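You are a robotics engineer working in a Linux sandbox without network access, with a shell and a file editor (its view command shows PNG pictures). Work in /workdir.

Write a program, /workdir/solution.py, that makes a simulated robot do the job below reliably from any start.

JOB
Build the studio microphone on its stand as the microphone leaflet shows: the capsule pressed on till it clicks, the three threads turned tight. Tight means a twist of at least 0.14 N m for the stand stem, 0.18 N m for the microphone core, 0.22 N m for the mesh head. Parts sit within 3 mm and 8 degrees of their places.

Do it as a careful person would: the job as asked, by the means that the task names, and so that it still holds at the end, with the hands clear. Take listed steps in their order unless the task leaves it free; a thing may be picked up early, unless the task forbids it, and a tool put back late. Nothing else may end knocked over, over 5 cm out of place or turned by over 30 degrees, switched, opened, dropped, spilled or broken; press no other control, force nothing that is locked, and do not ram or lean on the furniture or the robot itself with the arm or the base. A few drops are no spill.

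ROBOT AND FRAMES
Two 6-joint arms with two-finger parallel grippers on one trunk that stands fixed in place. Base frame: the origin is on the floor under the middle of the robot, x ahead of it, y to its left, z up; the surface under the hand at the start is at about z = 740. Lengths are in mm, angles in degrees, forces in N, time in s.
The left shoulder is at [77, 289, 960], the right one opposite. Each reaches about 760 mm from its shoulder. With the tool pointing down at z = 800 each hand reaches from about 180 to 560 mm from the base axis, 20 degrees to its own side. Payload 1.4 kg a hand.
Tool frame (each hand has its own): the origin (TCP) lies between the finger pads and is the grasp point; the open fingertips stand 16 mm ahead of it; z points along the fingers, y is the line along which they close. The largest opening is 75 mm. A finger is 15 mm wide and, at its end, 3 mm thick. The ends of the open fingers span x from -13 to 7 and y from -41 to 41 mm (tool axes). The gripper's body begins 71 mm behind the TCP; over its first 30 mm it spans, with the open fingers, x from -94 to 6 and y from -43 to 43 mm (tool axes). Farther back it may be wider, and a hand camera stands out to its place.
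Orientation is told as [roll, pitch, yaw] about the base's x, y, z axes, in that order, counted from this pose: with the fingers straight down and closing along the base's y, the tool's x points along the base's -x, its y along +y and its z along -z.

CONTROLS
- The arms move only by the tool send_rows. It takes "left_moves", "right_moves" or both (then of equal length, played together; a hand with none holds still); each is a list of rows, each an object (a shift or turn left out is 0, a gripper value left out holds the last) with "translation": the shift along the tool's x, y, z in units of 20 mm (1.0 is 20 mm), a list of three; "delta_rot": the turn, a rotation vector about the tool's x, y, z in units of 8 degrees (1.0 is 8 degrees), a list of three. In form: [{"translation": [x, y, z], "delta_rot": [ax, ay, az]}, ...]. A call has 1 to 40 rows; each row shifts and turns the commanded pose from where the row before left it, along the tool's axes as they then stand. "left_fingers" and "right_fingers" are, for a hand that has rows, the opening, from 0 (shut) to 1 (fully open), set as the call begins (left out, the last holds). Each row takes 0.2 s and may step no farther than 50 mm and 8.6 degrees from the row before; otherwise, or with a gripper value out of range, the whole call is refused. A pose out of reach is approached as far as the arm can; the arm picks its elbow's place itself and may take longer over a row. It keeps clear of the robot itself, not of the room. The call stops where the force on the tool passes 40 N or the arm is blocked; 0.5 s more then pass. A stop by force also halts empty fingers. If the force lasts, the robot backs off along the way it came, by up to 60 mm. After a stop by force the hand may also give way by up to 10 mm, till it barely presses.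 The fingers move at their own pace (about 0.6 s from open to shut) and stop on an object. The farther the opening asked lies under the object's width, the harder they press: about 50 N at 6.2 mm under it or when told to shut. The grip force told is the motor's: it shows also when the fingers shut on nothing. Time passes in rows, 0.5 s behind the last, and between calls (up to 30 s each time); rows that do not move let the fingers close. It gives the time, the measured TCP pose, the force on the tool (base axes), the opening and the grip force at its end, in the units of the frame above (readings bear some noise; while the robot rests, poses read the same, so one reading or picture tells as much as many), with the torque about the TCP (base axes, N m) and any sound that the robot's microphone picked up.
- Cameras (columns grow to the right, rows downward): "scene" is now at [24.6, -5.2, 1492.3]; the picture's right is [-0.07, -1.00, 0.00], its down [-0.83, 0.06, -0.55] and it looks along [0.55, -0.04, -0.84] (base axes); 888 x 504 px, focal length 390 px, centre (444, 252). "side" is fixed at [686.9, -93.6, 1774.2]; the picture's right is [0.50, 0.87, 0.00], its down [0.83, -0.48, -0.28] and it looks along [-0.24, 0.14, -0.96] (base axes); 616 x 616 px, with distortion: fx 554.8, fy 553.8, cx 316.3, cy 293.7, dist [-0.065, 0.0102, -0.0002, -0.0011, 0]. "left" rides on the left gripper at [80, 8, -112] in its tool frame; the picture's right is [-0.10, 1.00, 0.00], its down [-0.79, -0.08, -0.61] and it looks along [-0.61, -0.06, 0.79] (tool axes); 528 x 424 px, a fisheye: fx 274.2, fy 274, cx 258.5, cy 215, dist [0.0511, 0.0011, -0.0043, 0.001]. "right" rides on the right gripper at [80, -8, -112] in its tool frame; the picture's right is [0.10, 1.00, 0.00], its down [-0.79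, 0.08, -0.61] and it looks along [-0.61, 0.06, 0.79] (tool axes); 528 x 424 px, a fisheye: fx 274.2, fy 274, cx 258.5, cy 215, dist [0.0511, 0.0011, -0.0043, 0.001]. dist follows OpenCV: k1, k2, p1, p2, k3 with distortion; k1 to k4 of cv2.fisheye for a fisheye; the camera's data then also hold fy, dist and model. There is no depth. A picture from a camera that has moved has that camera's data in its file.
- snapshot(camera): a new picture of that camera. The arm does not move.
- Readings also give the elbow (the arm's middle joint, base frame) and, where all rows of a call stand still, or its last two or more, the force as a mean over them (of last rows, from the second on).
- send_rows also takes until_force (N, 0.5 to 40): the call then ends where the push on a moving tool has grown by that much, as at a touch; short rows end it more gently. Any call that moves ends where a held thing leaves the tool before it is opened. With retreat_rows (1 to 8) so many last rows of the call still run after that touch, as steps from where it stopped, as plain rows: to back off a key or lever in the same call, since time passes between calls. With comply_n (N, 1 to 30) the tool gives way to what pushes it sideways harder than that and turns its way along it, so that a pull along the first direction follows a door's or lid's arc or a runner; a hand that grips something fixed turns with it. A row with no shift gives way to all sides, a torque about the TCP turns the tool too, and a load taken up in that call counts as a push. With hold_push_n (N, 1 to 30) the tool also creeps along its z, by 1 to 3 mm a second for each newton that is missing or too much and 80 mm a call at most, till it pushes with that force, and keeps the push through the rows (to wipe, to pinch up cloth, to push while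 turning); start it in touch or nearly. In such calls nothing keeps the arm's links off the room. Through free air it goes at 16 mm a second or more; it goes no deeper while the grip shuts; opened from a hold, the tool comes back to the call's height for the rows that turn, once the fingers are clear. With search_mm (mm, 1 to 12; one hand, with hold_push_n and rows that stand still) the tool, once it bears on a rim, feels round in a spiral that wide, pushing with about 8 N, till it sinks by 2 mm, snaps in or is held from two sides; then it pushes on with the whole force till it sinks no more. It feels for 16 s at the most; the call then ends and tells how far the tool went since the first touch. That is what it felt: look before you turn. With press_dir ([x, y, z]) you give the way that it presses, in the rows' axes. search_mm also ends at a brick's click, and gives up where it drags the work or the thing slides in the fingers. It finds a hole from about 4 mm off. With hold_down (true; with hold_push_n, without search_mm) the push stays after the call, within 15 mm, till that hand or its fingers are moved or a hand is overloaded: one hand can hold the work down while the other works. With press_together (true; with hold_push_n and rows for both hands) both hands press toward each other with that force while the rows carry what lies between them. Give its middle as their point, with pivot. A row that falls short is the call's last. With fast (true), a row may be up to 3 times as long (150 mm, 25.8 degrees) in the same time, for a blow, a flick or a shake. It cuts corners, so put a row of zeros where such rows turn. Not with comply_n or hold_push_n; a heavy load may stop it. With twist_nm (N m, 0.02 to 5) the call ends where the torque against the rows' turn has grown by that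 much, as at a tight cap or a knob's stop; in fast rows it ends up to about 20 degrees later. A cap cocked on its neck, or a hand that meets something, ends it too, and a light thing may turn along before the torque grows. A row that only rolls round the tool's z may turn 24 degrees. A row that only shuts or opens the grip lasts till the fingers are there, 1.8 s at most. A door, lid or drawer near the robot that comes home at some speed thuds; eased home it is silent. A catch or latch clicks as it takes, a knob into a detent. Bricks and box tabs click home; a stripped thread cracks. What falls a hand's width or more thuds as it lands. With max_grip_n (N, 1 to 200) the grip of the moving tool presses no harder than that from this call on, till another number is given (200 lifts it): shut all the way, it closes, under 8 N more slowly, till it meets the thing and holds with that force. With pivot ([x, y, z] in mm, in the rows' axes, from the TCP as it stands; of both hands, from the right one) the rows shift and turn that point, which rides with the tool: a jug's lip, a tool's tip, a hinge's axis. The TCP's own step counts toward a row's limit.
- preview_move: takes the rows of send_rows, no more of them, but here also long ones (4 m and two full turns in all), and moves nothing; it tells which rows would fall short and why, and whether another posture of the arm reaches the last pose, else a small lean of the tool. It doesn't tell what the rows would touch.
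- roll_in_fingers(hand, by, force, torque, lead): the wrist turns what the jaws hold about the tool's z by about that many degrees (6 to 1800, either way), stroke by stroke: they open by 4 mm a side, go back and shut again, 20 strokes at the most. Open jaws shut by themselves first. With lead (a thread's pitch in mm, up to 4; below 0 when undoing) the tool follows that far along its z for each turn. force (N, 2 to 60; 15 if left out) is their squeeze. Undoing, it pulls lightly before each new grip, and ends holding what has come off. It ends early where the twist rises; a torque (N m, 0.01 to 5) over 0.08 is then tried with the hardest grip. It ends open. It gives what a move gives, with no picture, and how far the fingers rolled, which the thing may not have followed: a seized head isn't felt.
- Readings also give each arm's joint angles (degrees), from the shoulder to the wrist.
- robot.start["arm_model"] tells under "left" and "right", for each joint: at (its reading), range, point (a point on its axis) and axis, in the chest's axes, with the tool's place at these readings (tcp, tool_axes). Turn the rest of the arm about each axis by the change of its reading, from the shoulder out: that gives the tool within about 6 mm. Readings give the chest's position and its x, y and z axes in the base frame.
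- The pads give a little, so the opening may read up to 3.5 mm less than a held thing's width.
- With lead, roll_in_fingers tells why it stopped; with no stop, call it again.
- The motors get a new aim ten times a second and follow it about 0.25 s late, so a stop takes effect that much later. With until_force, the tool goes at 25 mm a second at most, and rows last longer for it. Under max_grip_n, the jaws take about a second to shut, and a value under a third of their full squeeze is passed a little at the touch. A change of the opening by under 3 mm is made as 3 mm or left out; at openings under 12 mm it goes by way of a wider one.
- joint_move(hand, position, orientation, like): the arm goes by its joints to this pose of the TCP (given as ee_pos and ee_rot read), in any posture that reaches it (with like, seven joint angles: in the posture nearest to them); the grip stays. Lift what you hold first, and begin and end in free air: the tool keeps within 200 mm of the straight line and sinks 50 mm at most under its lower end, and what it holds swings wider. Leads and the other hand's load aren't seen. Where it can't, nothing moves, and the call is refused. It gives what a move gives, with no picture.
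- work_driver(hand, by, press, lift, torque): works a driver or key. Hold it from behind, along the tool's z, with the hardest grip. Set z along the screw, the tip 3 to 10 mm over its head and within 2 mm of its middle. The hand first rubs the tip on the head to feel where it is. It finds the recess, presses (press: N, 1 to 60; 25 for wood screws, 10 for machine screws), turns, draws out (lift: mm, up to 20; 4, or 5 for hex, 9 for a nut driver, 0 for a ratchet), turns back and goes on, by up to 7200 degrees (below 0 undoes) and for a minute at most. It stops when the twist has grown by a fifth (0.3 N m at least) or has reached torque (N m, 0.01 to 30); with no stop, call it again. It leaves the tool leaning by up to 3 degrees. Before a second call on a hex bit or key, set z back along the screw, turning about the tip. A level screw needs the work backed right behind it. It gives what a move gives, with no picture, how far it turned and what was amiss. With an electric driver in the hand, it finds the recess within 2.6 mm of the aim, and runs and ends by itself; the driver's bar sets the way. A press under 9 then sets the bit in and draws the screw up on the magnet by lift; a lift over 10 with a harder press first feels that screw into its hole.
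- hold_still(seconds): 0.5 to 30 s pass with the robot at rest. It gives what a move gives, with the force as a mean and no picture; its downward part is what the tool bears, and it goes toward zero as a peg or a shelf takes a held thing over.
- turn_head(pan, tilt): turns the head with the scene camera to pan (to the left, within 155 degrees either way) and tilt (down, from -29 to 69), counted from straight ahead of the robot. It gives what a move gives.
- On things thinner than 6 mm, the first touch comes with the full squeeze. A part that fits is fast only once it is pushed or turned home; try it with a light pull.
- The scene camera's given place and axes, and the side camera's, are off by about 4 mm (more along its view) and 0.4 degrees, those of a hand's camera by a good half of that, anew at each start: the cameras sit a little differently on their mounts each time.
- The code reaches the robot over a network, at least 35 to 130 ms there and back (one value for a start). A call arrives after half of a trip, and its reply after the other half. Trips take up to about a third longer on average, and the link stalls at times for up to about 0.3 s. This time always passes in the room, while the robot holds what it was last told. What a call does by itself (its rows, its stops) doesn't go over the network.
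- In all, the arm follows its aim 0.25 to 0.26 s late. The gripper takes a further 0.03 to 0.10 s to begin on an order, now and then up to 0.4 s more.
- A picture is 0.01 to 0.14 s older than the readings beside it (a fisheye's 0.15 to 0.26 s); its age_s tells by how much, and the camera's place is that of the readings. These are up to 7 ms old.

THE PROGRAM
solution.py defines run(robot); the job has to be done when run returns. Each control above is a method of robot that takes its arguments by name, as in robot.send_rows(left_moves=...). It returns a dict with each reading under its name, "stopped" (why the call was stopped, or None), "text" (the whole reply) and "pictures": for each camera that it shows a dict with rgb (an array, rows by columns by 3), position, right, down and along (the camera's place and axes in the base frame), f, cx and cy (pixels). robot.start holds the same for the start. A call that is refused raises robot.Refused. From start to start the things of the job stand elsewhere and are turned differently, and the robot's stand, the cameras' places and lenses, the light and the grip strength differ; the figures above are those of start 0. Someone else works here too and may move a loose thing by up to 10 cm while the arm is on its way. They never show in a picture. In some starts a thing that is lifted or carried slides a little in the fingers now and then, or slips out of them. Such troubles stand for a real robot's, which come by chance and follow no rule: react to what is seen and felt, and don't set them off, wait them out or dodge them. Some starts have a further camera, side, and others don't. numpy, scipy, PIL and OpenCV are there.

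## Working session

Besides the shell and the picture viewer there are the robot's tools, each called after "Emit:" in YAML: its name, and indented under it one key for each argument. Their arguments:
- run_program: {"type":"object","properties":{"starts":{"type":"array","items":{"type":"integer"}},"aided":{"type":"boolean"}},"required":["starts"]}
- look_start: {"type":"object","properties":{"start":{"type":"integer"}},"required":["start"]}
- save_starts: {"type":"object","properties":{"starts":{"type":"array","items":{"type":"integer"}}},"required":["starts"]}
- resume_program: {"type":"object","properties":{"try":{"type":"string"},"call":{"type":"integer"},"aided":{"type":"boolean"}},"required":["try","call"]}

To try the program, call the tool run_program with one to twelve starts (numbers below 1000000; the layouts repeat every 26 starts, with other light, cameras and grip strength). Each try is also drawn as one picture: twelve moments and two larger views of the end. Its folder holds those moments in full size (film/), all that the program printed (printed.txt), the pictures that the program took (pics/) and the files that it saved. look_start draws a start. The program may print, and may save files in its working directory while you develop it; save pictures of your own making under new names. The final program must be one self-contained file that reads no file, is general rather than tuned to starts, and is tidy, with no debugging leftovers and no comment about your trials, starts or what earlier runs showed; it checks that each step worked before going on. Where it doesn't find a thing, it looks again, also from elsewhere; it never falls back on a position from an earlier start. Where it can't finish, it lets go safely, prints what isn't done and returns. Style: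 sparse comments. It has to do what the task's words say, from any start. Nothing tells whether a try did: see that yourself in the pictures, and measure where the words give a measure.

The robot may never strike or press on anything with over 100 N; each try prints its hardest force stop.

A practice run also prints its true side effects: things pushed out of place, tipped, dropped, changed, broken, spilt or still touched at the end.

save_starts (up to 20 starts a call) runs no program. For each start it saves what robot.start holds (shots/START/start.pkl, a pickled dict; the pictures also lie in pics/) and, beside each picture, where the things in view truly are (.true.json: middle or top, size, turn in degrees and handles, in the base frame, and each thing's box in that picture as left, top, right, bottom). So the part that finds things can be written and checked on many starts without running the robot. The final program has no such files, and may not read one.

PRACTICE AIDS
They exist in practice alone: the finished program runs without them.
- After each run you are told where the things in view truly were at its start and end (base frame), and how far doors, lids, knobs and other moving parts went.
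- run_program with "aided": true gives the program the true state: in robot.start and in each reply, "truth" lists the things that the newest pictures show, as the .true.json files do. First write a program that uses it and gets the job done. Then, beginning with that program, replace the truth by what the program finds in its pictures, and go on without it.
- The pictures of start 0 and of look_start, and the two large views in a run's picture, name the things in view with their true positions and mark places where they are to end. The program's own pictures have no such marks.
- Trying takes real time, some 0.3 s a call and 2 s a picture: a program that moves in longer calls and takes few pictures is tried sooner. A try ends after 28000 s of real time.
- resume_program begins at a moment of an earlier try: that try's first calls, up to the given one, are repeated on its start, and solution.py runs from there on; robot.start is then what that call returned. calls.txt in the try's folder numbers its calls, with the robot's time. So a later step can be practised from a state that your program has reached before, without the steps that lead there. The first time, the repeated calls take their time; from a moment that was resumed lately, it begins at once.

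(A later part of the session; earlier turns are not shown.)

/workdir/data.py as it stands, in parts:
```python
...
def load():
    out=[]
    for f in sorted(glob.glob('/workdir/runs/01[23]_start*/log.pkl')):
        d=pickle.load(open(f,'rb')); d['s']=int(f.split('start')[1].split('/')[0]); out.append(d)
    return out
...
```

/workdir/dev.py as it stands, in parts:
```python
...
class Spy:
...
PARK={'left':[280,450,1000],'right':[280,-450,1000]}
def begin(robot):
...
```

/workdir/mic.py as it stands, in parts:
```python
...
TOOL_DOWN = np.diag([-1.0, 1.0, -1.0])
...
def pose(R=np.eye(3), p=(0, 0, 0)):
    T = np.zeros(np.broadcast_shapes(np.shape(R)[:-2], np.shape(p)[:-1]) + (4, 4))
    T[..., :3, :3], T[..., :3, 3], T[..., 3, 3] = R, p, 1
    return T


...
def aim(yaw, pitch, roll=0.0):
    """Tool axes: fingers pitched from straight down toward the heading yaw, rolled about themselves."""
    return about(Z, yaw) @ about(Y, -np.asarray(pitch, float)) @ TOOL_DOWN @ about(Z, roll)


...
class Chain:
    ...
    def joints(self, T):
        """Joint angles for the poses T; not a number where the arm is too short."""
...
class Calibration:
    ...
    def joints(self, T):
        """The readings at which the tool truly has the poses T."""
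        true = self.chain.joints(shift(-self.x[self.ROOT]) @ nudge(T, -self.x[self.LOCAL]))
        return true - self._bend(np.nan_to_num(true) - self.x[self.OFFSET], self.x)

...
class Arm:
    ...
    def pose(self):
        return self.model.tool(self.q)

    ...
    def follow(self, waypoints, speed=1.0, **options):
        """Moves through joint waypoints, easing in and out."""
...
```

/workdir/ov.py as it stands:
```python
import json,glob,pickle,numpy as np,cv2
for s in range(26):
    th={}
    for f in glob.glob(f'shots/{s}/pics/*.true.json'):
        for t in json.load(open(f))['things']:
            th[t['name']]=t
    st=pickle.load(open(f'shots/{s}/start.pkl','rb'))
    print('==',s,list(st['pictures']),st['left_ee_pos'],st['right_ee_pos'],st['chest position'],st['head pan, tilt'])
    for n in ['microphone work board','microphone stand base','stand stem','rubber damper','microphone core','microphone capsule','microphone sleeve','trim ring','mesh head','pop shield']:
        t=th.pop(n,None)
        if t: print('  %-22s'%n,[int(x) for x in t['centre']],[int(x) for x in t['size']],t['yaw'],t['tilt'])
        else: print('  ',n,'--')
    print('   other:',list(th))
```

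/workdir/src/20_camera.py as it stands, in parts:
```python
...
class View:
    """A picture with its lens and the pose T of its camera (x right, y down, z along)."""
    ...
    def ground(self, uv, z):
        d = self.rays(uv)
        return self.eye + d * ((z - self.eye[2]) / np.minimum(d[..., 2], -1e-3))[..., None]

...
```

View /workdir/start0/pics/000_scene.png

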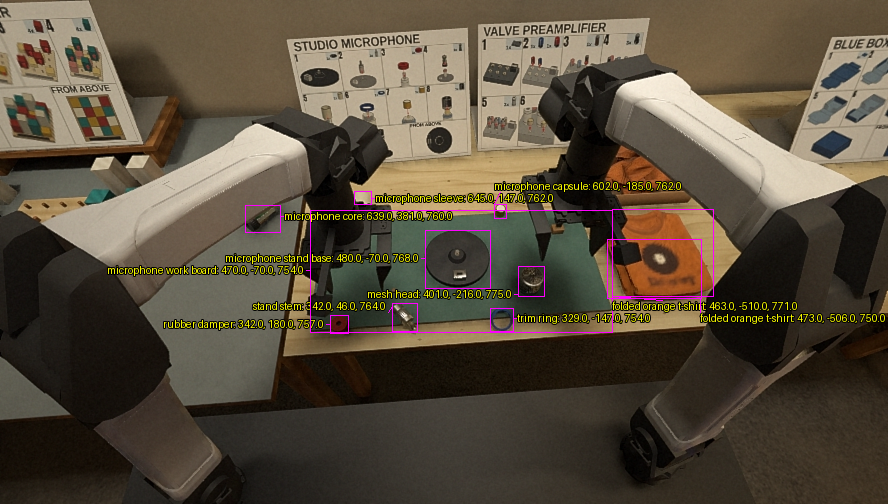

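```bash
cd /workdir; python3 ov.py; cat mont.py; ls shots/0 shots/0/pics; python3 -c "
import json;print(json.dumps(json.load(open('shots/0/pics/000_scene.true.json')))[:2500])"
```

```text
== 0 ['scene', 'right', 'left', 'side'] [314.1, 110.8, 970.8] [330.1, -216.0, 1001.4] [0.0, 0.2, 960.1] [-4.2, 56.9]
  microphone work board  [470, -70, 754] [620, 270, 28] -90.0 0
  microphone stand base  [480, -70, 768] [144, 144, 33] -90.0 0
  stand stem             [342, 46, 764] [24, 24, 62] -54.0 90
  rubber damper          [342, 180, 757] [34, 34, 10] 69.0 0
  microphone core        [639, 381, 760] [44, 44, 91] 52.0 94
  microphone capsule     [602, -185, 762] [25, 25, 20] 67.0 0
  microphone sleeve      [645, 147, 762] [44, 44, 48] 88.0 90
  trim ring              [329, -147, 754] [46, 46, 9] -128.0 27
  mesh head              [401, -216, 775] [45, 45, 46] 12.0 0
  pop shield             [542, -310, 852] [74, 8, 200] -90.0 1
   other: ['folded orange t-shirt']
== 1 ['scene', 'right', 'left', 'side'] [332.1, 213.9, 970.1] [266.1, -64.6, 970.2] [0.1, -0.1, 960.0] [-1.4, 59.0]
  microphone work board  [470, 30, 754] [620, 270, 28] -90.0 0
  microphone stand base  [480, 30, 768] [144, 144, 33] -90.0 0
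  stand stem             [359, 262, 764] [24, 24, 62] -78.0 90
  rubber damper          [602, 307, 757] [34, 34, 10] 0.0 0
  microphone core        [324, 148, 768] [44, 44, 91] 121.0 79
  microphone capsule     [521, 136, 762] [25, 25, 20] 82.0 0
  microphone sleeve      [492, 208, 776] [44, 44, 48] -105.0 0
  trim ring              [332, -171, 755] [46, 46, 9] -98.0 31
  mesh head              [600, -11, 775] [45, 45, 46] -84.0 0
  pop shield             [542, -210, 852] [74, 8, 200] -90.0 1
   other: ['folded orange t-shirt']
== 2 ['scene', 'right', 'left', 'side'] [289.3, 311.2, 970.6] [269.8, -44.4, 995.3] [-0.0, -0.1, 960.2] [3.3, 60.4]
  microphone work board  [420, 30, 754] [620, 270, 28] -90.0 0
  microphone stand base  [430, 30, 768] [144, 144, 33] -90.0 0
  stand stem             [309, 363, 752] [24, 24, 62] 116.0 90
  rubber damper          [277, 265, 753] [34, 34, 10] -80.0 32
  microphone core        [400, 325, 770] [44, 44, 91] -153.0 90
  microphone capsule     [472, 147, 762] [25, 25, 20] 98.0 0
  microphone sleeve      [502, 330, 776] [44, 44, 48] -23.0 0
  trim ring              [289, -205, 756] [46, 46, 9] 144.0 0
  mesh head              [511, -129, 775] [45, 45, 46] 101.0 0
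  pop shield             [492, -210, 852] [74, 8, 200] -90.0 1
   other: ['folded orange t-shirt']
== 3 ['scene', 'right', 'left', 'side'] [360.8, 225.2, 970.5] [314.5, -101.5, 970.3] [0.1, 0.1, 960.2] [0.7, 52.7]
  microphone work board  [520, 30, 754] [620, 270, 28] -90.0 0
  microphone stand base  [530, 30, 768] [144, 144, 33] -90.0 0
  stand stem             [499, 363, 752] [24, 24, 62] 108.0 90
  rubber damper          [518, 292, 757] [34, 34, 10] 176.0 0
  microphone core        [421, 284, 772] [44, 44, 91] -14.0 94
  microphone capsule     [439, -88, 762] [25, 25, 20] -124.0 0
  microphone sleeve      [408, 30, 776] [44, 44, 48] -56.0 0
  trim ring              [411, -249, 756] [46, 46, 9] 107.0 0
  mesh head              [704, -128, 762] [45, 45, 46] 93.0 90
  pop shield             [592, -210, 852] [74, 8, 200] -90.0 1
   other: ['folded orange t-shirt']
== 4 ['scene', 'right', 'left', 'side'] [304.9, 134.3, 1010.3] [314.4, -114.0, 971.2] [-0.2, -0.3, 960.1] [-2.0, 57.2]
  microphone work board  [470, 30, 754] [620, 270, 28] -90.0 0
  microphone stand base  [480, 30, 768] [144, 144, 33] -90.0 0
  stand stem             [455, 153, 764] [24, 24, 62] -92.0 90
  rubber damper          [330, 138, 754] [34, 34, 10] -80.0 39
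  microphone core        [621, 298, 766] [44, 44, 91] 2.0 104
  microphone capsule     [399, -157, 762] [25, 25, 20] -107.0 0
  microphone sleeve      [414, 209, 776] [44, 44, 48] -97.0 0
  trim ring              [349, -77, 756] [46, 46, 9] 156.0 0
  mesh head              [488, -82, 775] [45, 45, 46] 95.0 0
  pop shield             [542, -210, 852] [74, 8, 200] -90.0 1
   other: ['folded orange t-shirt']
== 5 ['scene', 'right', 'left', 'side'] [273.5, 16.5, 971.3] [279.8, -277.8, 970.6] [-0.1, -0.0, 960.1] [-10.1, 56.9]
  microphone work board  [470, -70, 754] [620, 270, 28] -90.0 0
  microphone stand base  [480, -70, 768] [144, 144, 33] -90.0 0
  stand stem             [380, -96, 764] [24, 24, 62] -50.0 90
  rubber damper          [336, 171, 757] [34, 34, 10] 116.0 0
  microphone core        [483, -266, 772] [44, 44, 91] 124.0 94
  microphone capsule     [424, -237, 762] [25, 25, 20] 31.0 0
  microphone sleeve      [646, 93, 761] [44, 44, 48] 94.0 90
  trim ring              [385, -354, 756] [46, 46, 9] -176.0 0
  mesh head              [571, -201, 775] [45, 45, 46] -164.0 0
  pop shield             [542, -310, 852] [74, 8, 200] -90.0 1
   other: ['folded orange t-shirt']
== 6 ['scene', 'right', 'left', 'side'] [333.1, 213.7, 970.5] [266.6, -70.5, 1023.1] [-0.1, 0.1, 960.0] [-1.5, 58.2]
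  microphone work board  [420, 30, 754] [620, 270, 28] -90.0 0
  microphone stand base  [430, 30, 768] [144, 144, 33] -90.0 0
  stand stem             [434, 253, 764] [24, 24, 62] -90.0 90
  rubber damper          [497, 349, 753] [34, 34, 10] -62.0 29
  microphone core        [541, 205, 771] [44, 44, 91] 80.0 94
  microphone capsule     [515, -136, 762] [25, 25, 20] -27.0 0
  microphone sleeve      [363, 290, 776] [44, 44, 48] 0.0 0
  trim ring              [444, -242, 756] [46, 46, 9] 157.0 0
  mesh head              [549, 7, 775] [45, 45, 46] -93.0 0
  pop shield             [492, -210, 852] [74, 8, 200] -90.0 1
   other: []
== 7 ['scene', 'right', 'left', 'side'] [302.9, 141.5, 970.3] [261.1, -459.9, 1016.7] [-0.1, -0.3, 960.0] [12.6, 54.3]
  microphone work board  [420, -20, 754] [620, 270, 28] -90.0 0
  microphone stand base  [430, -20, 768] [144, 144, 33] -90.0 0
  stand stem             [387, 327, 752] [24, 24, 62] -137.0 90
  rubber damper          [423, 175, 757] [34, 34, 10] 180.0 0
  microphone core        [317, 87, 772] [44, 44, 91] -46.0 94
  microphone capsule     [533, -144, 762] [25, 25, 20] 151.0 0
  microphone sleeve      [485, 122, 776] [44, 44, 48] -148.0 0
  trim ring              [538, -298, 756] [46, 46, 9] -80.0 0
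  mesh head              [549, -35, 775] [45, 45, 46] -69.0 0
  pop shield             [492, -260, 852] [74, 8, 200] -90.0 1
   other: ['folded orange t-shirt', 'earplug case']
== 8 ['scene', 'right', 'left', 'side'] [327.2, 221.2, 998.9] [277.2, -442.7, 1010.7] [-0.2, 0.1, 960.0] [13.6, 53.0]
  microphone work board  [470, 30, 754] [620, 270, 28] -90.0 0
  microphone stand base  [480, 30, 768] [144, 144, 33] -90.0 0
  stand stem             [432, 315, 764] [24, 24, 62] -89.0 90
  rubber damper          [344, 169, 757] [34, 34, 10] 58.0 0
  microphone core        [597, 173, 770] [44, 44, 91] -53.0 90
  microphone capsule     [602, -62, 762] [25, 25, 20] -110.0 0
  microphone sleeve      [469, 253, 776] [44, 44, 48] 116.0 0
  trim ring              [381, -241, 756] [46, 46, 9] -4.0 0
  mesh head              [599, -144, 775] [45, 45, 46] -135.0 0
  pop shield             [542, -210, 852] [74, 8, 200] -90.0 1
   other: ['folded orange t-shirt', 'earplug case']
== 9 ['scene', 'right', 'left', 'side'] [322.9, 229.0, 970.0] [267.5, -45.1, 970.1] [0.2, -0.0, 960.0] [12.5, 56.4]
  microphone work board  [520, 80, 754] [620, 270, 28] -90.0 0
  microphone stand base  [530, 80, 768] [144, 144, 33] -90.0 0
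  stand stem             [605, 393, 764] [24, 24, 62] -176.0 90
  rubber damper          [431, 344, 757] [34, 34, 10] 2.0 0
  microphone core        [497, 378, 771] [44, 44, 91] 175.0 95
  microphone capsule     [465, -84, 762] [25, 25, 20] 39.0 0
  microphone sleeve      [403, 181, 776] [44, 44, 48] 84.0 0
  trim ring              [399, 8, 756] [46, 46, 9] 44.0 0
  mesh head              [651, 192, 775] [45, 45, 46] -177.0 0
  pop shield             [592, -160, 852] [74, 8, 200] -90.0 1
   other: []
== 10 ['scene', 'right', 'left', 'side'] [287.3, 422.0, 968.2] [228.8, -496.9, 1030.6] [-0.1, 0.0, 960.0] [3.6, 56.7]
   microphone work board --
   microphone stand base --
  stand stem             [616, 61, 764] [24, 24, 62] -77.0 90
  rubber damper          [395, 61, 757] [34, 34, 10] -161.0 0
  microphone core        [383, -14, 770] [44, 44, 91] 118.0 98
  microphone capsule     [521, -270, 762] [25, 25, 20] 12.0 0
  microphone sleeve      [466, 83, 776] [44, 44, 48] -153.0 0
  trim ring              [419, -200, 756] [46, 46, 9] 91.0 0
  mesh head              [637, -296, 775] [45, 45, 46] 79.0 0
  pop shield             [592, -360, 852] [74, 8, 200] -90.0 1
   other: ['folded orange t-shirt', 'yellow block']
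== 11 ['scene', 'right', 'left', 'side'] [364.3, 213.7, 970.6] [267.0, -57.4, 970.1] [0.0, 0.1, 959.9] [-0.7, 63.7]
  microphone work board  [420, -20, 754] [620, 270, 28] -90.0 0
  microphone stand base  [430, -20, 768] [144, 144, 33] -90.0 0
  stand stem             [271, 253, 755] [24, 24, 62] -129.0 84
  rubber damper          [280, 202, 755] [34, 34, 10] 87.0 39
  microphone core        [343, 131, 772] [44, 44, 91] -48.0 94
  microphone capsule     [375, -193, 762] [25, 25, 20] 25.0 0
  microphone sleeve      [541, 252, 776] [44, 44, 48] -133.0 0
  trim ring              [279, 39, 754] [46, 46, 9] 47.0 27
  mesh head              [578, -157, 763] [45, 45, 46] 22.0 0
  pop shield             [492, -260, 852] [74, 8, 200] -90.0 1
   other: []
== 12 ['scene', 'right', 'left', 'side'] [319.8, 98.4, 970.4] [311.5, -241.4, 1031.4] [0.1, -0.2, 960.0] [1.5, 59.1]
  microphone work board  [470, -20, 754] [620, 270, 28] -90.0 0
  microphone stand base  [480, -20, 768] [144, 144, 33] -90.0 0
  stand stem             [577, 115, 764] [24, 24, 62] -126.0 90
  rubber damper          [355, -49, 757] [34, 34, 10] 1.0 0
  microphone core        [385, 191, 772] [44, 44, 91] 59.0 94
  microphone capsule     [513, -188, 762] [25, 25, 20] 37.0 0
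  microphone sleeve      [528, 185, 776] [44, 44, 48] -111.0 0
  trim ring              [387, -289, 756] [46, 46, 9] 150.0 0
  mesh head              [635, -112, 763] [45, 45, 46] 43.0 0
  pop shield             [542, -260, 852] [74, 8, 200] -90.0 1
   other: ['folded orange t-shirt']
== 13 ['scene', 'right', 'left', 'side'] [286.8, 424.8, 994.4] [230.6, -493.1, 1026.6] [0.1, 0.2, 960.1] [-5.5, 60.6]
   microphone work board --
   microphone stand base --
  stand stem             [532, 119, 764] [24, 24, 62] -143.0 90
  rubber damper          [561, 11, 754] [34, 34, 10] -52.0 38
  microphone core        [445, 84, 772] [44, 44, 91] -74.0 94
  microphone capsule     [554, -88, 762] [25, 25, 20] 124.0 0
  microphone sleeve      [303, 139, 776] [44, 44, 48] -100.0 0
  trim ring              [402, -357, 756] [46, 46, 9] -7.0 0
  mesh head              [602, -307, 762] [45, 45, 46] 89.0 90
  pop shield             [492, -360, 852] [74, 8, 200] -90.0 1
   other: ['folded orange t-shirt', 'yellow block', 'red block', 'teal block']
== 14 ['scene', 'right', 'left', 'side'] [293.3, 416.1, 970.7] [300.7, -254.6, 1025.2] [0.1, 0.1, 960.1] [-24.0, 49.5]
  microphone work board  [520, -120, 754] [620, 270, 28] -90.0 0
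  microphone stand base  [530, -120, 768] [144, 144, 33] -90.0 0
  stand stem             [390, 116, 764] [24, 24, 62] -3.0 90
  rubber damper          [633, 55, 757] [34, 34, 10] 4.0 0
  microphone core        [402, -49, 772] [44, 44, 91] 97.0 94
  microphone capsule     [530, -270, 762] [25, 25, 20] 106.0 0
  microphone sleeve      [461, 91, 776] [44, 44, 48] -133.0 0
  trim ring              [430, -332, 756] [46, 46, 9] -172.0 0
  mesh head              [691, -313, 763] [45, 45, 46] 75.0 0
  pop shield             [592, -360, 852] [74, 8, 200] -90.0 1
   other: ['yellow block', 'red block']
== 15 ['scene', 'right', 'left', 'side'] [346.5, 189.8, 970.7] [278.5, -437.6, 968.0] [-0.2, 0.1, 960.1] [1.0, 63.7]
  microphone work board  [470, 80, 754] [620, 270, 28] -90.0 0
  microphone stand base  [480, 80, 768] [144, 144, 33] -90.0 0
  stand stem             [460, 219, 764] [24, 24, 62] 60.0 90
  rubber damper          [341, 101, 757] [34, 34, 10] -59.0 0
  microphone core        [320, 311, 766] [44, 44, 91] -171.0 105
  microphone capsule     [589, -65, 762] [25, 25, 20] -99.0 0
  microphone sleeve      [644, 248, 761] [44, 44, 48] -84.0 90
  trim ring              [329, -87, 754] [46, 46, 9] -101.0 26
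  mesh head              [473, -93, 775] [45, 45, 46] 126.0 0
  pop shield             [542, -160, 852] [74, 8, 200] -90.0 1
   other: ['folded orange t-shirt', 'earplug case']
== 16 ['scene', 'right', 'left', 'side'] [315.3, 107.3, 971.0] [340.5, -198.8, 970.3] [0.1, 0.0, 959.9] [-5.7, 61.4]
  microphone work board  [420, -70, 754] [620, 270, 28] -90.0 0
  microphone stand base  [430, -70, 768] [144, 144, 33] -90.0 0
  stand stem             [299, -256, 764] [24, 24, 62] -80.0 90
  rubber damper          [371, 248, 753] [34, 34, 10] -43.0 32
  microphone core        [270, -107, 767] [44, 44, 91] 117.0 81
  microphone capsule     [554, -123, 762] [25, 25, 20] 34.0 0
  microphone sleeve      [520, 129, 776] [44, 44, 48] -134.0 0
  trim ring              [288, 14, 756] [46, 46, 9] 139.0 0
  mesh head              [433, -255, 775] [45, 45, 46] 167.0 0
  pop shield             [492, -310, 852] [74, 8, 200] -90.0 1
   other: ['folded orange t-shirt']
== 17 ['scene', 'right', 'left', 'side'] [323.9, 225.9, 970.4] [265.5, -65.6, 1007.5] [-0.0, 0.1, 959.8] [-17.2, 61.5]
  microphone work board  [470, 30, 754] [620, 270, 28] -90.0 0
  microphone stand base  [480, 30, 768] [144, 144, 33] -90.0 0
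  stand stem             [505, 318, 764] [24, 24, 62] -56.0 90
  rubber damper          [337, 129, 757] [34, 34, 10] -19.0 0
  microphone core        [585, 208, 770] [44, 44, 91] -114.0 90
  microphone capsule     [594, -5, 762] [25, 25, 20] 142.0 0
  microphone sleeve      [410, 299, 776] [44, 44, 48] 144.0 0
  trim ring              [367, -218, 756] [46, 46, 9] 33.0 0
  mesh head              [596, 80, 775] [45, 45, 46] -56.0 0
  pop shield             [542, -210, 852] [74, 8, 200] -90.0 1
   other: []
== 18 ['scene', 'right', 'left', 'side'] [267.0, 460.2, 968.3] [260.5, -469.0, 970.1] [-0.0, -0.2, 960.1] [-19.5, 48.1]
   microphone work board --
   microphone stand base --
  stand stem             [506, 216, 764] [24, 24, 62] -93.0 90
  rubber damper          [568, 246, 757] [34, 34, 10] -63.0 0
  microphone core        [425, 180, 772] [44, 44, 91] -168.0 94
  microphone capsule     [540, -213, 762] [25, 25, 20] 155.0 0
  microphone sleeve      [419, 103, 776] [44, 44, 48] 34.0 0
  trim ring              [502, -291, 756] [46, 46, 9] 42.0 0
  mesh head              [679, -26, 763] [45, 45, 46] 5.0 0
  pop shield             [592, -260, 852] [74, 8, 200] -90.0 1
   other: ['folded orange t-shirt', 'earplug case', 'yellow block']
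== 19 ['scene', 'right', 'left', 'side'] [274.8, 444.0, 1011.4] [247.5, -478.5, 990.8] [0.2, -0.1, 960.1] [0.6, 59.4]
   microphone work board --
   microphone stand base --
  stand stem             [450, 142, 764] [24, 24, 62] 90.0 90
  rubber damper          [478, 218, 757] [34, 34, 10] -146.0 0
  microphone core        [533, 122, 772] [44, 44, 91] -60.0 94
  microphone capsule     [562, -237, 762] [25, 25, 20] 15.0 0
  microphone sleeve      [677, 163, 776] [44, 44, 48] -26.0 0
  trim ring              [440, -260, 756] [46, 46, 9] 136.0 0
  mesh head              [693, -56, 775] [45, 45, 46] 80.0 0
  pop shield             [642, -310, 852] [74, 8, 200] -90.0 1
   other: ['folded orange t-shirt']
== 20 ['scene', 'right', 'left', 'side'] [294.5, 407.7, 969.1] [330.5, -290.5, 970.3] [0.1, 0.1, 960.1] [-27.5, 48.0]
  microphone work board  [520, -120, 754] [620, 270, 28] -90.0 0
  microphone stand base  [530, -120, 768] [144, 144, 33] -90.0 0
  stand stem             [445, 192, 764] [24, 24, 62] 59.0 64
  rubber damper          [487, 38, 757] [34, 34, 10] 179.0 0
  microphone core        [383, -142, 770] [44, 44, 91] 178.0 79
  microphone capsule     [481, -305, 762] [25, 25, 20] -33.0 0
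  microphone sleeve      [407, 49, 776] [44, 44, 48] -44.0 0
  trim ring              [386, -397, 756] [46, 46, 9] -26.0 0
  mesh head              [675, -244, 769] [45, 45, 46] -72.0 20
  pop shield             [592, -360, 852] [74, 8, 200] -90.0 1
   other: ['folded orange t-shirt', 'yellow block']
== 21 ['scene', 'right', 'left', 'side'] [316.7, 103.0, 971.0] [345.4, -191.4, 970.2] [-0.1, -0.1, 960.0] [1.9, 57.2]
  microphone work board  [520, -70, 754] [620, 270, 28] -90.0 0
  microphone stand base  [530, -70, 768] [144, 144, 33] -90.0 0
  stand stem             [447, 232, 764] [24, 24, 62] -97.0 90
  rubber damper          [401, -98, 757] [34, 34, 10] -85.0 0
  microphone core        [409, 16, 772] [44, 44, 91] -22.0 94
  microphone capsule     [679, -259, 752] [25, 25, 20] 93.0 90
  microphone sleeve      [529, 215, 776] [44, 44, 48] -176.0 0
  trim ring              [415, -270, 756] [46, 46, 9] 116.0 0
  mesh head              [477, -189, 775] [45, 45, 46] 114.0 0
  pop shield             [592, -310, 852] [74, 8, 200] -90.0 1
   other: ['folded orange t-shirt']
== 22 ['scene', 'right', 'left', 'side'] [265.2, 63.4, 971.2] [351.7, -271.6, 970.8] [-0.1, -0.1, 960.1] [-6.9, 58.3]
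  microphone work board  [470, -70, 754] [620, 270, 28] -90.0 0
  microphone stand base  [480, -70, 768] [144, 144, 33] -90.0 0
  stand stem             [344, -111, 764] [24, 24, 62] -48.0 90
  rubber damper          [412, 244, 755] [34, 34, 10] 64.0 45
  microphone core        [508, 264, 766] [44, 44, 91] 30.0 105
  microphone capsule     [480, -190, 762] [25, 25, 20] 60.0 0
  microphone sleeve      [410, 81, 776] [44, 44, 48] -123.0 0
  trim ring              [380, -335, 756] [46, 46, 9] -124.0 0
  mesh head              [641, -99, 763] [45, 45, 46] 112.0 0
  pop shield             [542, -310, 852] [74, 8, 200] -90.0 1
   other: ['folded orange t-shirt']
== 23 ['scene', 'right', 'left', 'side'] [326.0, 223.0, 991.3] [278.0, -436.5, 989.7] [0.0, 0.0, 959.9] [0.2, 57.8]
  microphone work board  [470, 30, 754] [620, 270, 28] -90.0 0
  microphone stand base  [480, 30, 768] [144, 144, 33] -90.0 0
  stand stem             [407, 374, 752] [24, 24, 62] 109.0 90
  rubber damper          [324, 252, 752] [34, 34, 10] 159.0 27
  microphone core        [362, 110, 772] [44, 44, 91] 80.0 93
  microphone capsule     [592, -167, 762] [25, 25, 20] -27.0 0
  microphone sleeve      [534, 315, 776] [44, 44, 48] 167.0 0
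  trim ring              [446, -198, 756] [46, 46, 9] -94.0 0
  mesh head              [596, -101, 775] [45, 45, 46] -120.0 0
  pop shield             [542, -210, 852] [74, 8, 200] -90.0 1
   other: ['folded orange t-shirt', 'earplug case']
== 24 ['scene', 'right', 'left', 'side'] [343.3, 195.9, 970.4] [315.2, -111.1, 992.9] [0.1, 0.1, 960.1] [-6.9, 57.3]
  microphone work board  [470, -20, 754] [620, 270, 28] -90.0 0
  microphone stand base  [480, -20, 768] [144, 144, 33] -90.0 0
  stand stem             [599, 167, 764] [24, 24, 62] -42.0 90
  rubber damper          [524, 232, 757] [34, 34, 10] -106.0 0
  microphone core        [449, 142, 772] [44, 44, 91] 11.0 94
  microphone capsule     [596, -79, 762] [25, 25, 20] -60.0 0
  microphone sleeve      [336, 50, 776] [44, 44, 48] 146.0 0
  trim ring              [328, -39, 754] [46, 46, 9] 14.0 25
  mesh head              [437, -142, 775] [45, 45, 46] -168.0 0
  pop shield             [542, -260, 852] [74, 8, 200] -90.0 1
   other: ['folded orange t-shirt']
== 25 ['scene', 'right', 'left', 'side'] [354.1, 270.7, 970.0] [295.0, -406.7, 996.4] [0.1, 0.2, 960.1] [15.5, 54.2]
  microphone work board  [420, 30, 754] [620, 270, 28] -90.0 0
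  microphone stand base  [430, 30, 768] [144, 144, 33] -90.0 0
  stand stem             [387, 320, 764] [24, 24, 62] -16.0 90
  rubber damper          [290, 226, 757] [34, 34, 10] -67.0 0
  microphone core        [503, 325, 771] [44, 44, 91] 32.0 94
  microphone capsule     [575, -10, 750] [25, 25, 20] -56.0 0
  microphone sleeve      [602, 243, 761] [44, 44, 48] -94.0 90
  trim ring              [278, -54, 754] [46, 46, 9] 60.0 25
  mesh head              [521, -121, 775] [45, 45, 46] 50.0 0
  pop shield             [492, -210, 852] [74, 8, 200] -90.0 1
   other: ['folded orange t-shirt', 'earplug case', 'orange t-shirt', 'card tray']
import cv2,numpy as np,glob,sys,os
def mont(files,out,cols=3,sc=1.2,flip=True,crop=None):
    ims=[]
    for f in files:
        im=cv2.imread(f)
        if flip and ('left' in f or 'right' in f): im=im[::-1,::-1]
        if crop: im=im[crop[1]:crop[3],crop[0]:crop[2]]
        im=cv2.resize(im,None,fx=sc,fy=sc,interpolation=cv2.INTER_CUBIC)
        cv2.putText(im,os.path.basename(f)[:-4],(4,14),0,.5,(0,255,255),1); ims.append(im)
    h=max(i.shape[0] for i in ims); w=max(i.shape[1] for i in ims)
    ims=[np.pad(i,((0,h-i.shape[0]),(0,w-i.shape[1]),(0,0))) for i in ims]
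    while len(ims)%cols: ims.append(np.zeros_like(ims[0]))
    cv2.imwrite(out,np.vstack([np.hstack(ims[i:i+cols]) for i in range(0,len(ims),cols)]))
def zoom(items,out,cols=3,size=600,gain=1.0):
    ims=[]
    for f,(x,y,w) in items:
        im=cv2.imread(f)
        if 'left' in f or 'right' in f: im=im[::-1,::-1]
        im=cv2.getRectSubPix(np.ascontiguousarray(im),(w,w),(x,y))
        im=cv2.resize(im,(size,size),interpolation=cv2.INTER_CUBIC)
        im=(255*(im/255.)**(1/gain)).astype(np.uint8)
        cv2.putText(im,os.path.basename(f)[:-4],(4,14),0,.5,(0,255,255),1); ims.append(im)
    while len(ims)%cols: ims.append(np.zeros_like(ims[0]))
    cv2.imwrite(out,np.vstack([np.hstack(ims[i:i+cols]) for i in range(0,len(ims),cols)]))
shots/0:
pics
start.pkl

shots/0/pics:
000_left.json
000_left.png
000_left.true.json
000_right.json
000_right.png
000_right.true.json
000_scene.json
000_scene.png
000_scene.true.json
000_side.json
000_side.png
000_side.true.json
{"time_s": 0.0, "things": [{"name": "rubber damper", "centre": [342.0, 180.0, 757.0], "size": [34.0, 34.0, 10.0], "yaw": 69.0, "tilt": 0, "foot_top_z": [752.0, 762.0], "box": [330, 315, 348, 333]}, {"name": "microphone sleeve", "centre": [645.0, 147.0, 762.0], "size": [44.0, 44.0, 48.0], "yaw": 88.0, "tilt": 90, "foot_top_z": [732.0, 792.0], "box": [354, 191, 371, 204]}, {"name": "trim ring", "centre": [329.0, -147.0, 754.0], "size": [46.0, 46.0, 9.0], "yaw": -128.0, "tilt": 27, "foot_top_z": [736.0, 773.0], "box": [490, 308, 513, 331]}, {"name": "pop shield", "centre": [542.0, -310.0, 852.0], "size": [74.0, 8.0, 200.0], "yaw": -90.0, "tilt": 1, "foot_top_z": [752.0, 952.0]}, {"name": "stand stem", "centre": [342.0, 46.0, 764.0], "size": [24.0, 24.0, 62.0], "yaw": -54.0, "tilt": 90, "foot_top_z": [749.0, 778.0], "box":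 [392, 303, 417, 331]}, {"name": "microphone core", "centre": [639.0, 381.0, 760.0], "size": [44.0, 44.0, 91.0], "yaw": 52.0, "tilt": 94, "foot_top_z": [731.0, 790.0], "box": [245, 205, 280, 232]}, {"name": "microphone capsule", "centre": [602.0, -185.0, 762.0], "size": [25.0, 25.0, 20.0], "yaw": 67.0, "tilt": 0, "foot_top_z": [752.0, 772.0], "box": [494, 204, 506, 218]}, {"name": "mesh head", "centre": [401.0, -216.0, 775.0], "size": [45.0, 45.0, 46.0], "yaw": 12.0, "tilt": 0, "foot_top_z": [752.0, 798.0], "box": [518, 266, 544, 296]}, {"name": "microphone stand base", "centre": [480.0, -70.0, 768.0], "size": [144.0, 144.0, 33.0], "yaw": -90.0, "tilt": 0, "foot_top_z": [752.0, 785.0], "box": [425, 230, 490, 288]}, {"name": "microphone work board", "centre": [470.0, -70.0, 754.0], "size": [620.0, 270.0, 28.0], "yaw": -90.0, "tilt": 0, "foot_top_z": [740.0, 768.0], "box": [310, 210, 612, 332]}, {"name": "folded orange t-shirt", "centre": [463.0, -510.0, 771.0], "size": [189.0, 229.0, 21.0], "yaw": -89.0, "tilt": 0, "foot_top_z": [761.0, 782.0], "box": [612, 209, 713, 296]}, {"name": "folded orange t-shirt", "centre": [473.0, -506.0, 750.0], "size": [189.0, 229.0, 21.0], "yaw": -91.0, "tilt": 0, "foot_top_z": [738.0, 762.0], "box": [607, 239, 701, 298]}]}
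```

```bash
cd /workdir; cat > solution.py <<'EOF'
import sys
sys.path.insert(0,'/workdir')
from dev import *
def run(robot):
    robot=Spy(robot); np.set_printoptions(precision=2)
    board,arms,pic=begin(robot)
    out=[]
    for h,sg in(('left',1),('right',-1)):
        a=arms[h]
        for p,pitch in(([400,sg*200,900],15),([540,sg*150,980],45)):
            q0=a.chain.joints(pose(aim(-sg*20,pitch),p))
            a.follow([q0]); rec=[]
            for d in (1.5,1.2,0.9,0.6,0.3,0,-1.5,-1.3,-1.1,-.9,-.7,-.5,-.4,0,0):
                a.follow([q0+d],0.5); rec.append((d,a.command-a.q,a.q-q0))
            out.append((h,q0,rec))
        a.follow([a.chain.joints(pose(TOOL_DOWN,PARK[h]))])
    pickle.dump(out,open('fr.pkl','wb'))
EOF
python3 - <<'EOF'
import sys; sys.path.insert(0,'/workdir')
from dev import *
s=pickle.load(open('/workdir/shots/0/start.pkl','rb'))
v=View(s['pictures']['scene'])
print(s['arm_model']['left']['point'],s['chest position'])
for z in (740,850,893): print(z,v.ground(np.array([[160,400.],[400,385],[700,368],[200,480],[660,440]]),z))
EOF
```

```text
[[60.0, 300.0, -40.9], [76.9, 289.3, 0.0], [76.9, 289.3, 0.0], [145.2, 246.0, 251.3], [358.3, 111.1, 251.0], [391.7, 89.9, 177.1], [358.3, 110.9, 141.7]] [0.0, 0.2, 960.1]
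740 [[ 226.7  504.6  740. ]
 [ 221.1   62.4  740. ]
 [ 210.4 -515.   740. ]
 [  90.9  396.9  740. ]
 [  93.2 -390.6  740. ]]
850 [[ 197.2  430.   850. ]
 [ 192.3   52.5  850. ]
 [ 183.2 -440.5  850. ]
 [  81.2  338.1  850. ]
 [  83.2 -334.2  850. ]]
893 [[ 185.6  400.9  893. ]
 [ 181.1   48.7  893. ]
 [ 172.6 -411.3  893. ]
 [  77.4  315.1  893. ]
 [  79.2 -312.2  893. ]]
```

Emit:
run_program:
  starts: [6,3]
  aided: true

```text
start 6: the program ran to its end; ended at 75 s after 70 calls; force stops 0; side effects: none; picture: runs/014_start6/film.png
truly, at the start (base frame, mm): rubber damper middle [497.0, 349.0, 753.0], turned -62.0 degrees; microphone sleeve middle [363.0, 290.0, 776.0], turned 0.0 degrees; trim ring middle [444.0, -242.0, 756.0], turned 157.0 degrees; pop shield middle [492.0, -210.0, 852.0], turned -90.0 degrees; stand stem middle [434.0, 253.0, 764.0], turned -90.0 degrees; microphone core middle [541.0, 205.0, 771.0], turned 80.0 degrees; microphone capsule middle [515.0, -136.0, 762.0], turned -27.0 degrees; mesh head middle [549.0, 7.0, 775.0], turned -93.0 degrees; microphone stand base middle [430.0, 30.0, 768.0], turned -90.0 degrees; microphone work board middle [420.0, 30.0, 754.0], turned -90.0 degrees
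truly, at the end (base frame, mm): rubber damper middle [497.0, 349.0, 753.0], turned -63.0 degrees; microphone sleeve middle [363.0, 289.0, 776.0], turned 1.0 degrees; trim ring middle [446.0, -242.0, 756.0], turned 158.0 degrees; pop shield middle [490.0, -210.0, 852.0], turned -90.0 degrees; stand stem middle [434.0, 252.0, 764.0], turned -90.0 degrees; microphone core middle [541.0, 205.0, 771.0], turned 80.0 degrees; microphone capsule middle [517.0, -136.0, 762.0], turned -26.0 degrees; mesh head middle [550.0, 7.0, 775.0], turned -93.0 degrees; folded orange t-shirt middle [413.0, -410.0, 771.0], turned -89.0 degrees; folded orange t-shirt middle [423.0, -406.0, 750.0], turned -91.0 degrees; earplug case middle [430.0, -695.0, 749.0], turned -2.0 degrees; yellow block middle [465.0, 758.0, 752.0], turned -86.0 degrees; orange t-shirt middle [665.0, -456.0, 778.0], its own corners (two of the hem, then the upper outer ends) [[653.0, -475.0, 745.0], [662.0, -423.0, 746.0], [636.0, -367.0, 745.0], [726.0, -505.0, 745.0]], the middle of its top edge [658.0, -430.0, 813.0], 18% lying open

start 3: the program ran to its end; ended at 80 s after 70 calls; force stops 0; side effects: none; picture: runs/014_start3/film.png
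truly, at the start (base frame, mm): rubber damper middle [518.0, 292.0, 757.0], turned 176.0 degrees; microphone sleeve middle [408.0, 30.0, 776.0], turned -56.0 degrees; trim ring middle [411.0, -249.0, 756.0], turned 107.0 degrees; pop shield middle [592.0, -210.0, 852.0], turned -90.0 degrees; stand stem middle [499.0, 363.0, 752.0], turned 108.0 degrees; microphone core middle [421.0, 284.0, 772.0], turned -14.0 degrees; microphone capsule middle [439.0, -88.0, 762.0], turned -124.0 degrees; mesh head middle [704.0, -128.0, 762.0], turned 93.0 degrees; microphone stand base middle [530.0, 30.0, 768.0], turned -90.0 degrees; microphone work board middle [520.0, 30.0, 754.0], turned -90.0 degrees; folded orange t-shirt middle [513.0, -410.0, 771.0], turned -89.0 degrees; folded orange t-shirt middle [523.0, -406.0, 750.0], turned -91.0 degrees
truly, at the end (base frame, mm): rubber damper middle [518.0, 292.0, 757.0], turned 176.0 degrees; microphone sleeve middle [408.0, 30.0, 776.0], turned -56.0 degrees; trim ring middle [411.0, -249.0, 756.0], turned 107.0 degrees; pop shield middle [592.0, -210.0, 852.0], turned -90.0 degrees; stand stem middle [499.0, 363.0, 752.0], turned 108.0 degrees; microphone core middle [421.0, 284.0, 772.0], turned -14.0 degrees; microphone capsule middle [439.0, -88.0, 762.0], turned -124.0 degrees; mesh head middle [704.0, -128.0, 762.0], turned 93.0 degrees; folded orange t-shirt middle [513.0, -410.0, 771.0], turned -89.0 degrees; folded orange t-shirt middle [523.0, -406.0, 750.0], turned -91.0 degrees; earplug case middle [530.0, -695.0, 749.0], turned -2.0 degrees
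```

```bash
cd /workdir; python3 - <<'EOF'
import pickle,numpy as np
np.set_printoptions(precision=2,suppress=True,linewidth=200)
for f in ('runs/014_start6','runs/014_start3'):
    o=pickle.load(open(f+'/fr.pkl','rb'))
    for k,(h,q0,rec) in enumerate(o):
        L=np.array([r[1] for r in rec]); print(f,h,q0.round(),'fric',(L[0]-L[6])/2,'bias',(L[0]+L[6])/2)
        if k==0 or (k==3 and '3' in f[-1]):
            for d,l,q in rec: print('   ',d,l,q)
EOF
```

```text
runs/014_start6 left [-16.  16.  14. -45.  -1.  -3.] fric [0.14 0.38 0.18 0.27 0.26 0.17] bias [-0.01 -0.07  0.07 -0.18  0.13 -0.02]
    1.5 [0.13 0.31 0.24 0.09 0.39 0.15] [1.37 1.19 1.26 1.41 1.11 1.35]
    1.2 [-0.07  0.02 -0.15 -0.13  0.01 -0.05] [1.27 1.18 1.35 1.33 1.19 1.25]
    0.9 [-0.1  -0.24 -0.26 -0.05 -0.16 -0.32] [1.   1.14 1.16 0.95 1.06 1.22]
    0.6 [-0.07 -0.36 -0.29 -0.21 -0.12 -0.07] [0.67 0.96 0.89 0.81 0.72 0.67]
    0.3 [-0.28 -0.18 -0.53  0.03 -0.07  0.02] [0.58 0.48 0.83 0.27 0.37 0.28]
    0 [ 0.04 -0.14 -0.38 -0.26 -0.38 -0.12] [-0.04  0.14  0.38  0.26  0.38  0.12]
    -1.5 [-0.15 -0.44 -0.11 -0.45 -0.13 -0.19] [-1.35 -1.06 -1.39 -1.05 -1.37 -1.31]
    -1.3 [ 0.01 -0.28  0.06 -0.07 -0.    0.04] [-1.31 -1.02 -1.36 -1.23 -1.3  -1.34]
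    -1.1 [ 0.15  0.05 -0.17  0.34  0.18 -0.07] [-1.25 -1.15 -0.93 -1.44 -1.28 -1.03]
    -0.9 [0.29 0.11 0.08 0.14 0.1  0.  ] [-1.19 -1.01 -0.98 -1.04 -1.   -0.9 ]
    -0.7 [ 0.18  0.31 -0.15  0.28  0.23  0.13] [-0.88 -1.01 -0.55 -0.98 -0.93 -0.83]
    -0.5 [ 0.22  0.13 -0.04  0.18  0.15 -0.07] [-0.72 -0.63 -0.46 -0.68 -0.65 -0.43]
    -0.4 [ 0.15  0.28 -0.06  0.34  0.24 -0.  ] [-0.55 -0.68 -0.34 -0.74 -0.64 -0.4 ]
    0 [ 0.28  0.17 -0.04  0.26  0.26  0.11] [-0.28 -0.17  0.04 -0.26 -0.26 -0.11]
    0 [0.09 0.01 0.02 0.04 0.33 0.1 ] [-0.09 -0.01 -0.02 -0.04 -0.33 -0.1 ]
runs/014_start6 left [-17.  21.  -1. -65.  -2.  -2.] fric [ 0.12  0.58 -0.13  0.54  0.3   0.29] bias [-0.05  0.03 -0.18 -0.11  0.15  0.1 ]
runs/014_start6 right [ 16.  16.  14. -45.   1.   4.] fric [0.17 0.45 0.2  0.21 0.15 0.21] bias [ 0.01 -0.08 -0.02 -0.08  0.04 -0.03]
runs/014_start6 right [ 17.  21.  -1. -65.   2.   2.] fric [ 0.3   0.27 -0.15 -5.25  0.84  0.73] bias [ 0.36  0.22 -0.81 -5.61  0.12  1.06]
runs/014_start3 left [-16.  16.  14. -45.  -1.  -3.] fric [0.14 0.49 0.   0.33 0.27 0.22] bias [-0.08 -0.09  0.19 -0.17  0.04 -0.  ]
    1.5 [0.06 0.4  0.19 0.16 0.31 0.22] [1.44 1.1  1.31 1.34 1.19 1.28]
    1.2 [ 0.    0.01 -0.08 -0.18 -0.03 -0.22] [1.2  1.19 1.28 1.38 1.23 1.42]
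    0.9 [-0.14 -0.2  -0.36 -0.09 -0.16 -0.29] [1.04 1.1  1.26 0.99 1.06 1.19]
    0.6 [-0.24 -0.37 -0.05 -0.25 -0.14 -0.2 ] [0.84 0.97 0.65 0.85 0.74 0.8 ]
    0.3 [-0.24 -0.35 -0.08 -0.15 -0.12 -0.22] [0.54 0.65 0.38 0.45 0.42 0.52]
    0 [-0.11 -0.45  0.19 -0.32 -0.18 -0.17] [ 0.11  0.45 -0.19  0.32  0.18  0.17]
    -1.5 [-0.22 -0.58  0.19 -0.5  -0.23 -0.22] [-1.28 -0.92 -1.69 -1.   -1.27 -1.28]
    -1.3 [ 0.14 -0.16  0.21 -0.03 -0.09  0.01] [-1.44 -1.14 -1.51 -1.27 -1.21 -1.31]
    -1.1 [0.12 0.03 0.31 0.08 0.04 0.04] [-1.22 -1.13 -1.41 -1.18 -1.14 -1.14]
    -0.9 [ 0.19  0.11  0.31 -0.1   0.16  0.19] [-1.09 -1.01 -1.21 -0.8  -1.06 -1.09]
    -0.7 [ 0.22 -0.13  0.59 -0.12  0.17  0.29] [-0.92 -0.57 -1.29 -0.58 -0.87 -0.99]
    -0.5 [0.16 0.03 0.42 0.01 0.24 0.18] [-0.66 -0.53 -0.92 -0.51 -0.74 -0.68]
    -0.4 [0.25 0.16 0.28 0.13 0.1  0.19] [-0.65 -0.56 -0.68 -0.53 -0.5  -0.59]
    0 [ 0.19  0.41 -0.07  0.35  0.2   0.19] [-0.19 -0.41  0.07 -0.35 -0.2  -0.19]
    0 [ 0.19  0.4  -0.09  0.37  0.2   0.19] [-0.19 -0.4   0.09 -0.37 -0.2  -0.19]
runs/014_start3 left [-17.  21.  -1. -65.  -2.  -2.] fric [0.16 0.33 0.34 0.18 0.06 0.13] bias [ 0.03  0.12 -0.23  0.19  0.04  0.08]
runs/014_start3 right [ 16.  16.  14. -45.   1.   4.] fric [ 0.12  0.63 -0.12  0.5   0.1   0.07] bias [ 0.05 -0.05  0.05 -0.14 -0.07 -0.07]
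runs/014_start3 right [ 17.  21.  -1. -65.   2.   2.] fric [ 0.2   0.56 -0.12  0.65  0.07  0.18] bias [-0.02  0.04 -0.17 -0.04  0.06  0.15]
    1.5 [ 0.18  0.59 -0.28  0.61  0.13  0.33] [1.32 0.91 1.78 0.89 1.37 1.17]
    1.2 [ 0.03  0.03 -0.32 -0.1  -0.18 -0.03] [1.17 1.17 1.52 1.3  1.38 1.23]
    0.9 [-0.09 -0.23 -0.15 -0.18 -0.21 -0.28] [0.99 1.13 1.05 1.08 1.11 1.18]
    0.6 [-0.28 -0.39 -0.04 -0.41 -0.14 -0.1 ] [0.88 0.99 0.64 1.01 0.74 0.7 ]
    0.3 [-0.25 -0.44  0.11 -0.5  -0.14 -0.1 ] [0.55 0.74 0.19 0.8  0.44 0.4 ]
    0 [-0.17 -0.5  -0.01 -0.59 -0.04  0.08] [ 0.17  0.5   0.01  0.59  0.04 -0.08]
    -1.5 [-0.22 -0.52 -0.05 -0.69 -0.02 -0.02] [-1.28 -0.98 -1.45 -0.81 -1.48 -1.48]
    -1.3 [-0.13 -0.31  0.1  -0.35  0.19  0.19] [-1.17 -0.99 -1.4  -0.95 -1.49 -1.49]
    -1.1 [ 0.07 -0.15  0.38 -0.3   0.17  0.18] [-1.17 -0.95 -1.48 -0.8  -1.27 -1.28]
    -0.9 [ 0.21  0.07  0.14  0.01 -0.01  0.22] [-1.11 -0.97 -1.04 -0.91 -0.89 -1.12]
    -0.7 [ 0.2   0.26  0.28 -0.31  0.14  0.07] [-0.9  -0.96 -0.98 -0.39 -0.84 -0.77]
    -0.5 [ 0.2   0.39 -0.21 -0.07  0.09  0.18] [-0.7  -0.89 -0.29 -0.43 -0.59 -0.68]
    -0.4 [ 0.27  0.4  -0.23  0.05  0.12  0.3 ] [-0.67 -0.8  -0.17 -0.45 -0.52 -0.7 ]
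    0 [0.22 0.41 0.05 0.04 0.01 0.15] [-0.22 -0.41 -0.05 -0.04 -0.01 -0.15]
    0 [ 0.16  0.45 -0.01  0.06  0.15  0.19] [-0.16 -0.45  0.01 -0.06 -0.15 -0.19]
```

```bash
cd /workdir; cat > solution.py <<'EOF'
import sys
sys.path.insert(0,'/workdir')
from dev import *
def run(robot):
    robot=Spy(robot); np.set_printoptions(precision=2)
    board,arms,pic=begin(robot)
    out=[]
    for h,sg in(('left',1),):
        a=arms[h]
        for p,pitch in(([400,sg*200,900],15),([540,sg*150,980],45)):
            q0=a.chain.joints(pose(aim(-sg*20,pitch),p))
            a.follow([q0]); rec=[]
            for d in (1.5,1.2,0.9,0.6,0.3,0,-1.5,-1.3,-1.1,-.9,-.7,-.5,-.4,0,0,0,0):
                a.follow([q0+d],0.5); rec.append((d,a.command.copy(),a.q.copy(),{k:v for k,v in a.reply.items() if k!='pictures'}))
            out.append((h,q0,rec))
        a.follow([a.chain.joints(pose(TOOL_DOWN,PARK[h]))])
    pickle.dump(out,open('fr.pkl','wb'))
EOF
```

```text
(no output)
```

Emit:
run_program:
  starts: [6]
  aided: true

```text
start 6: the program ran to its end; ended at 43 s after 41 calls; force stops 0; side effects: none; picture: runs/015_start6/film.png
truly, at the start (base frame, mm): rubber damper middle [497.0, 349.0, 753.0], turned -62.0 degrees; microphone sleeve middle [363.0, 290.0, 776.0], turned 0.0 degrees; trim ring middle [444.0, -242.0, 756.0], turned 157.0 degrees; pop shield middle [492.0, -210.0, 852.0], turned -90.0 degrees; stand stem middle [434.0, 253.0, 764.0], turned -90.0 degrees; microphone core middle [541.0, 205.0, 771.0], turned 80.0 degrees; microphone capsule middle [515.0, -136.0, 762.0], turned -27.0 degrees; mesh head middle [549.0, 7.0, 775.0], turned -93.0 degrees; microphone stand base middle [430.0, 30.0, 768.0], turned -90.0 degrees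; microphone work board middle [420.0, 30.0, 754.0], turned -90.0 degrees
truly, at the end (base frame, mm): rubber damper middle [497.0, 349.0, 753.0], turned -62.0 degrees; microphone sleeve middle [363.0, 290.0, 776.0], turned 0.0 degrees; trim ring middle [444.0, -242.0, 756.0], turned 157.0 degrees; pop shield middle [492.0, -210.0, 852.0], turned -90.0 degrees; stand stem middle [434.0, 253.0, 764.0], turned -90.0 degrees; microphone core middle [541.0, 205.0, 771.0], turned 80.0 degrees; microphone capsule middle [515.0, -136.0, 762.0], turned -27.0 degrees; mesh head middle [549.0, 7.0, 775.0], turned -93.0 degrees; folded orange t-shirt middle [413.0, -410.0, 771.0], turned -89.0 degrees; folded orange t-shirt middle [423.0, -406.0, 750.0], turned -91.0 degrees; earplug case middle [430.0, -695.0, 749.0], turned -2.0 degrees; yellow block middle [465.0, 758.0, 752.0], turned -86.0 degrees; orange t-shirt middle [665.0, -456.0, 778.0], its own corners (two of the hem, then the upper outer ends) [[653.0, -475.0, 745.0], [662.0, -423.0, 746.0], [636.0, -367.0, 745.0], [726.0, -505.0, 745.0]], the middle of its top edge [658.0, -430.0, 813.0], 18% lying open
```

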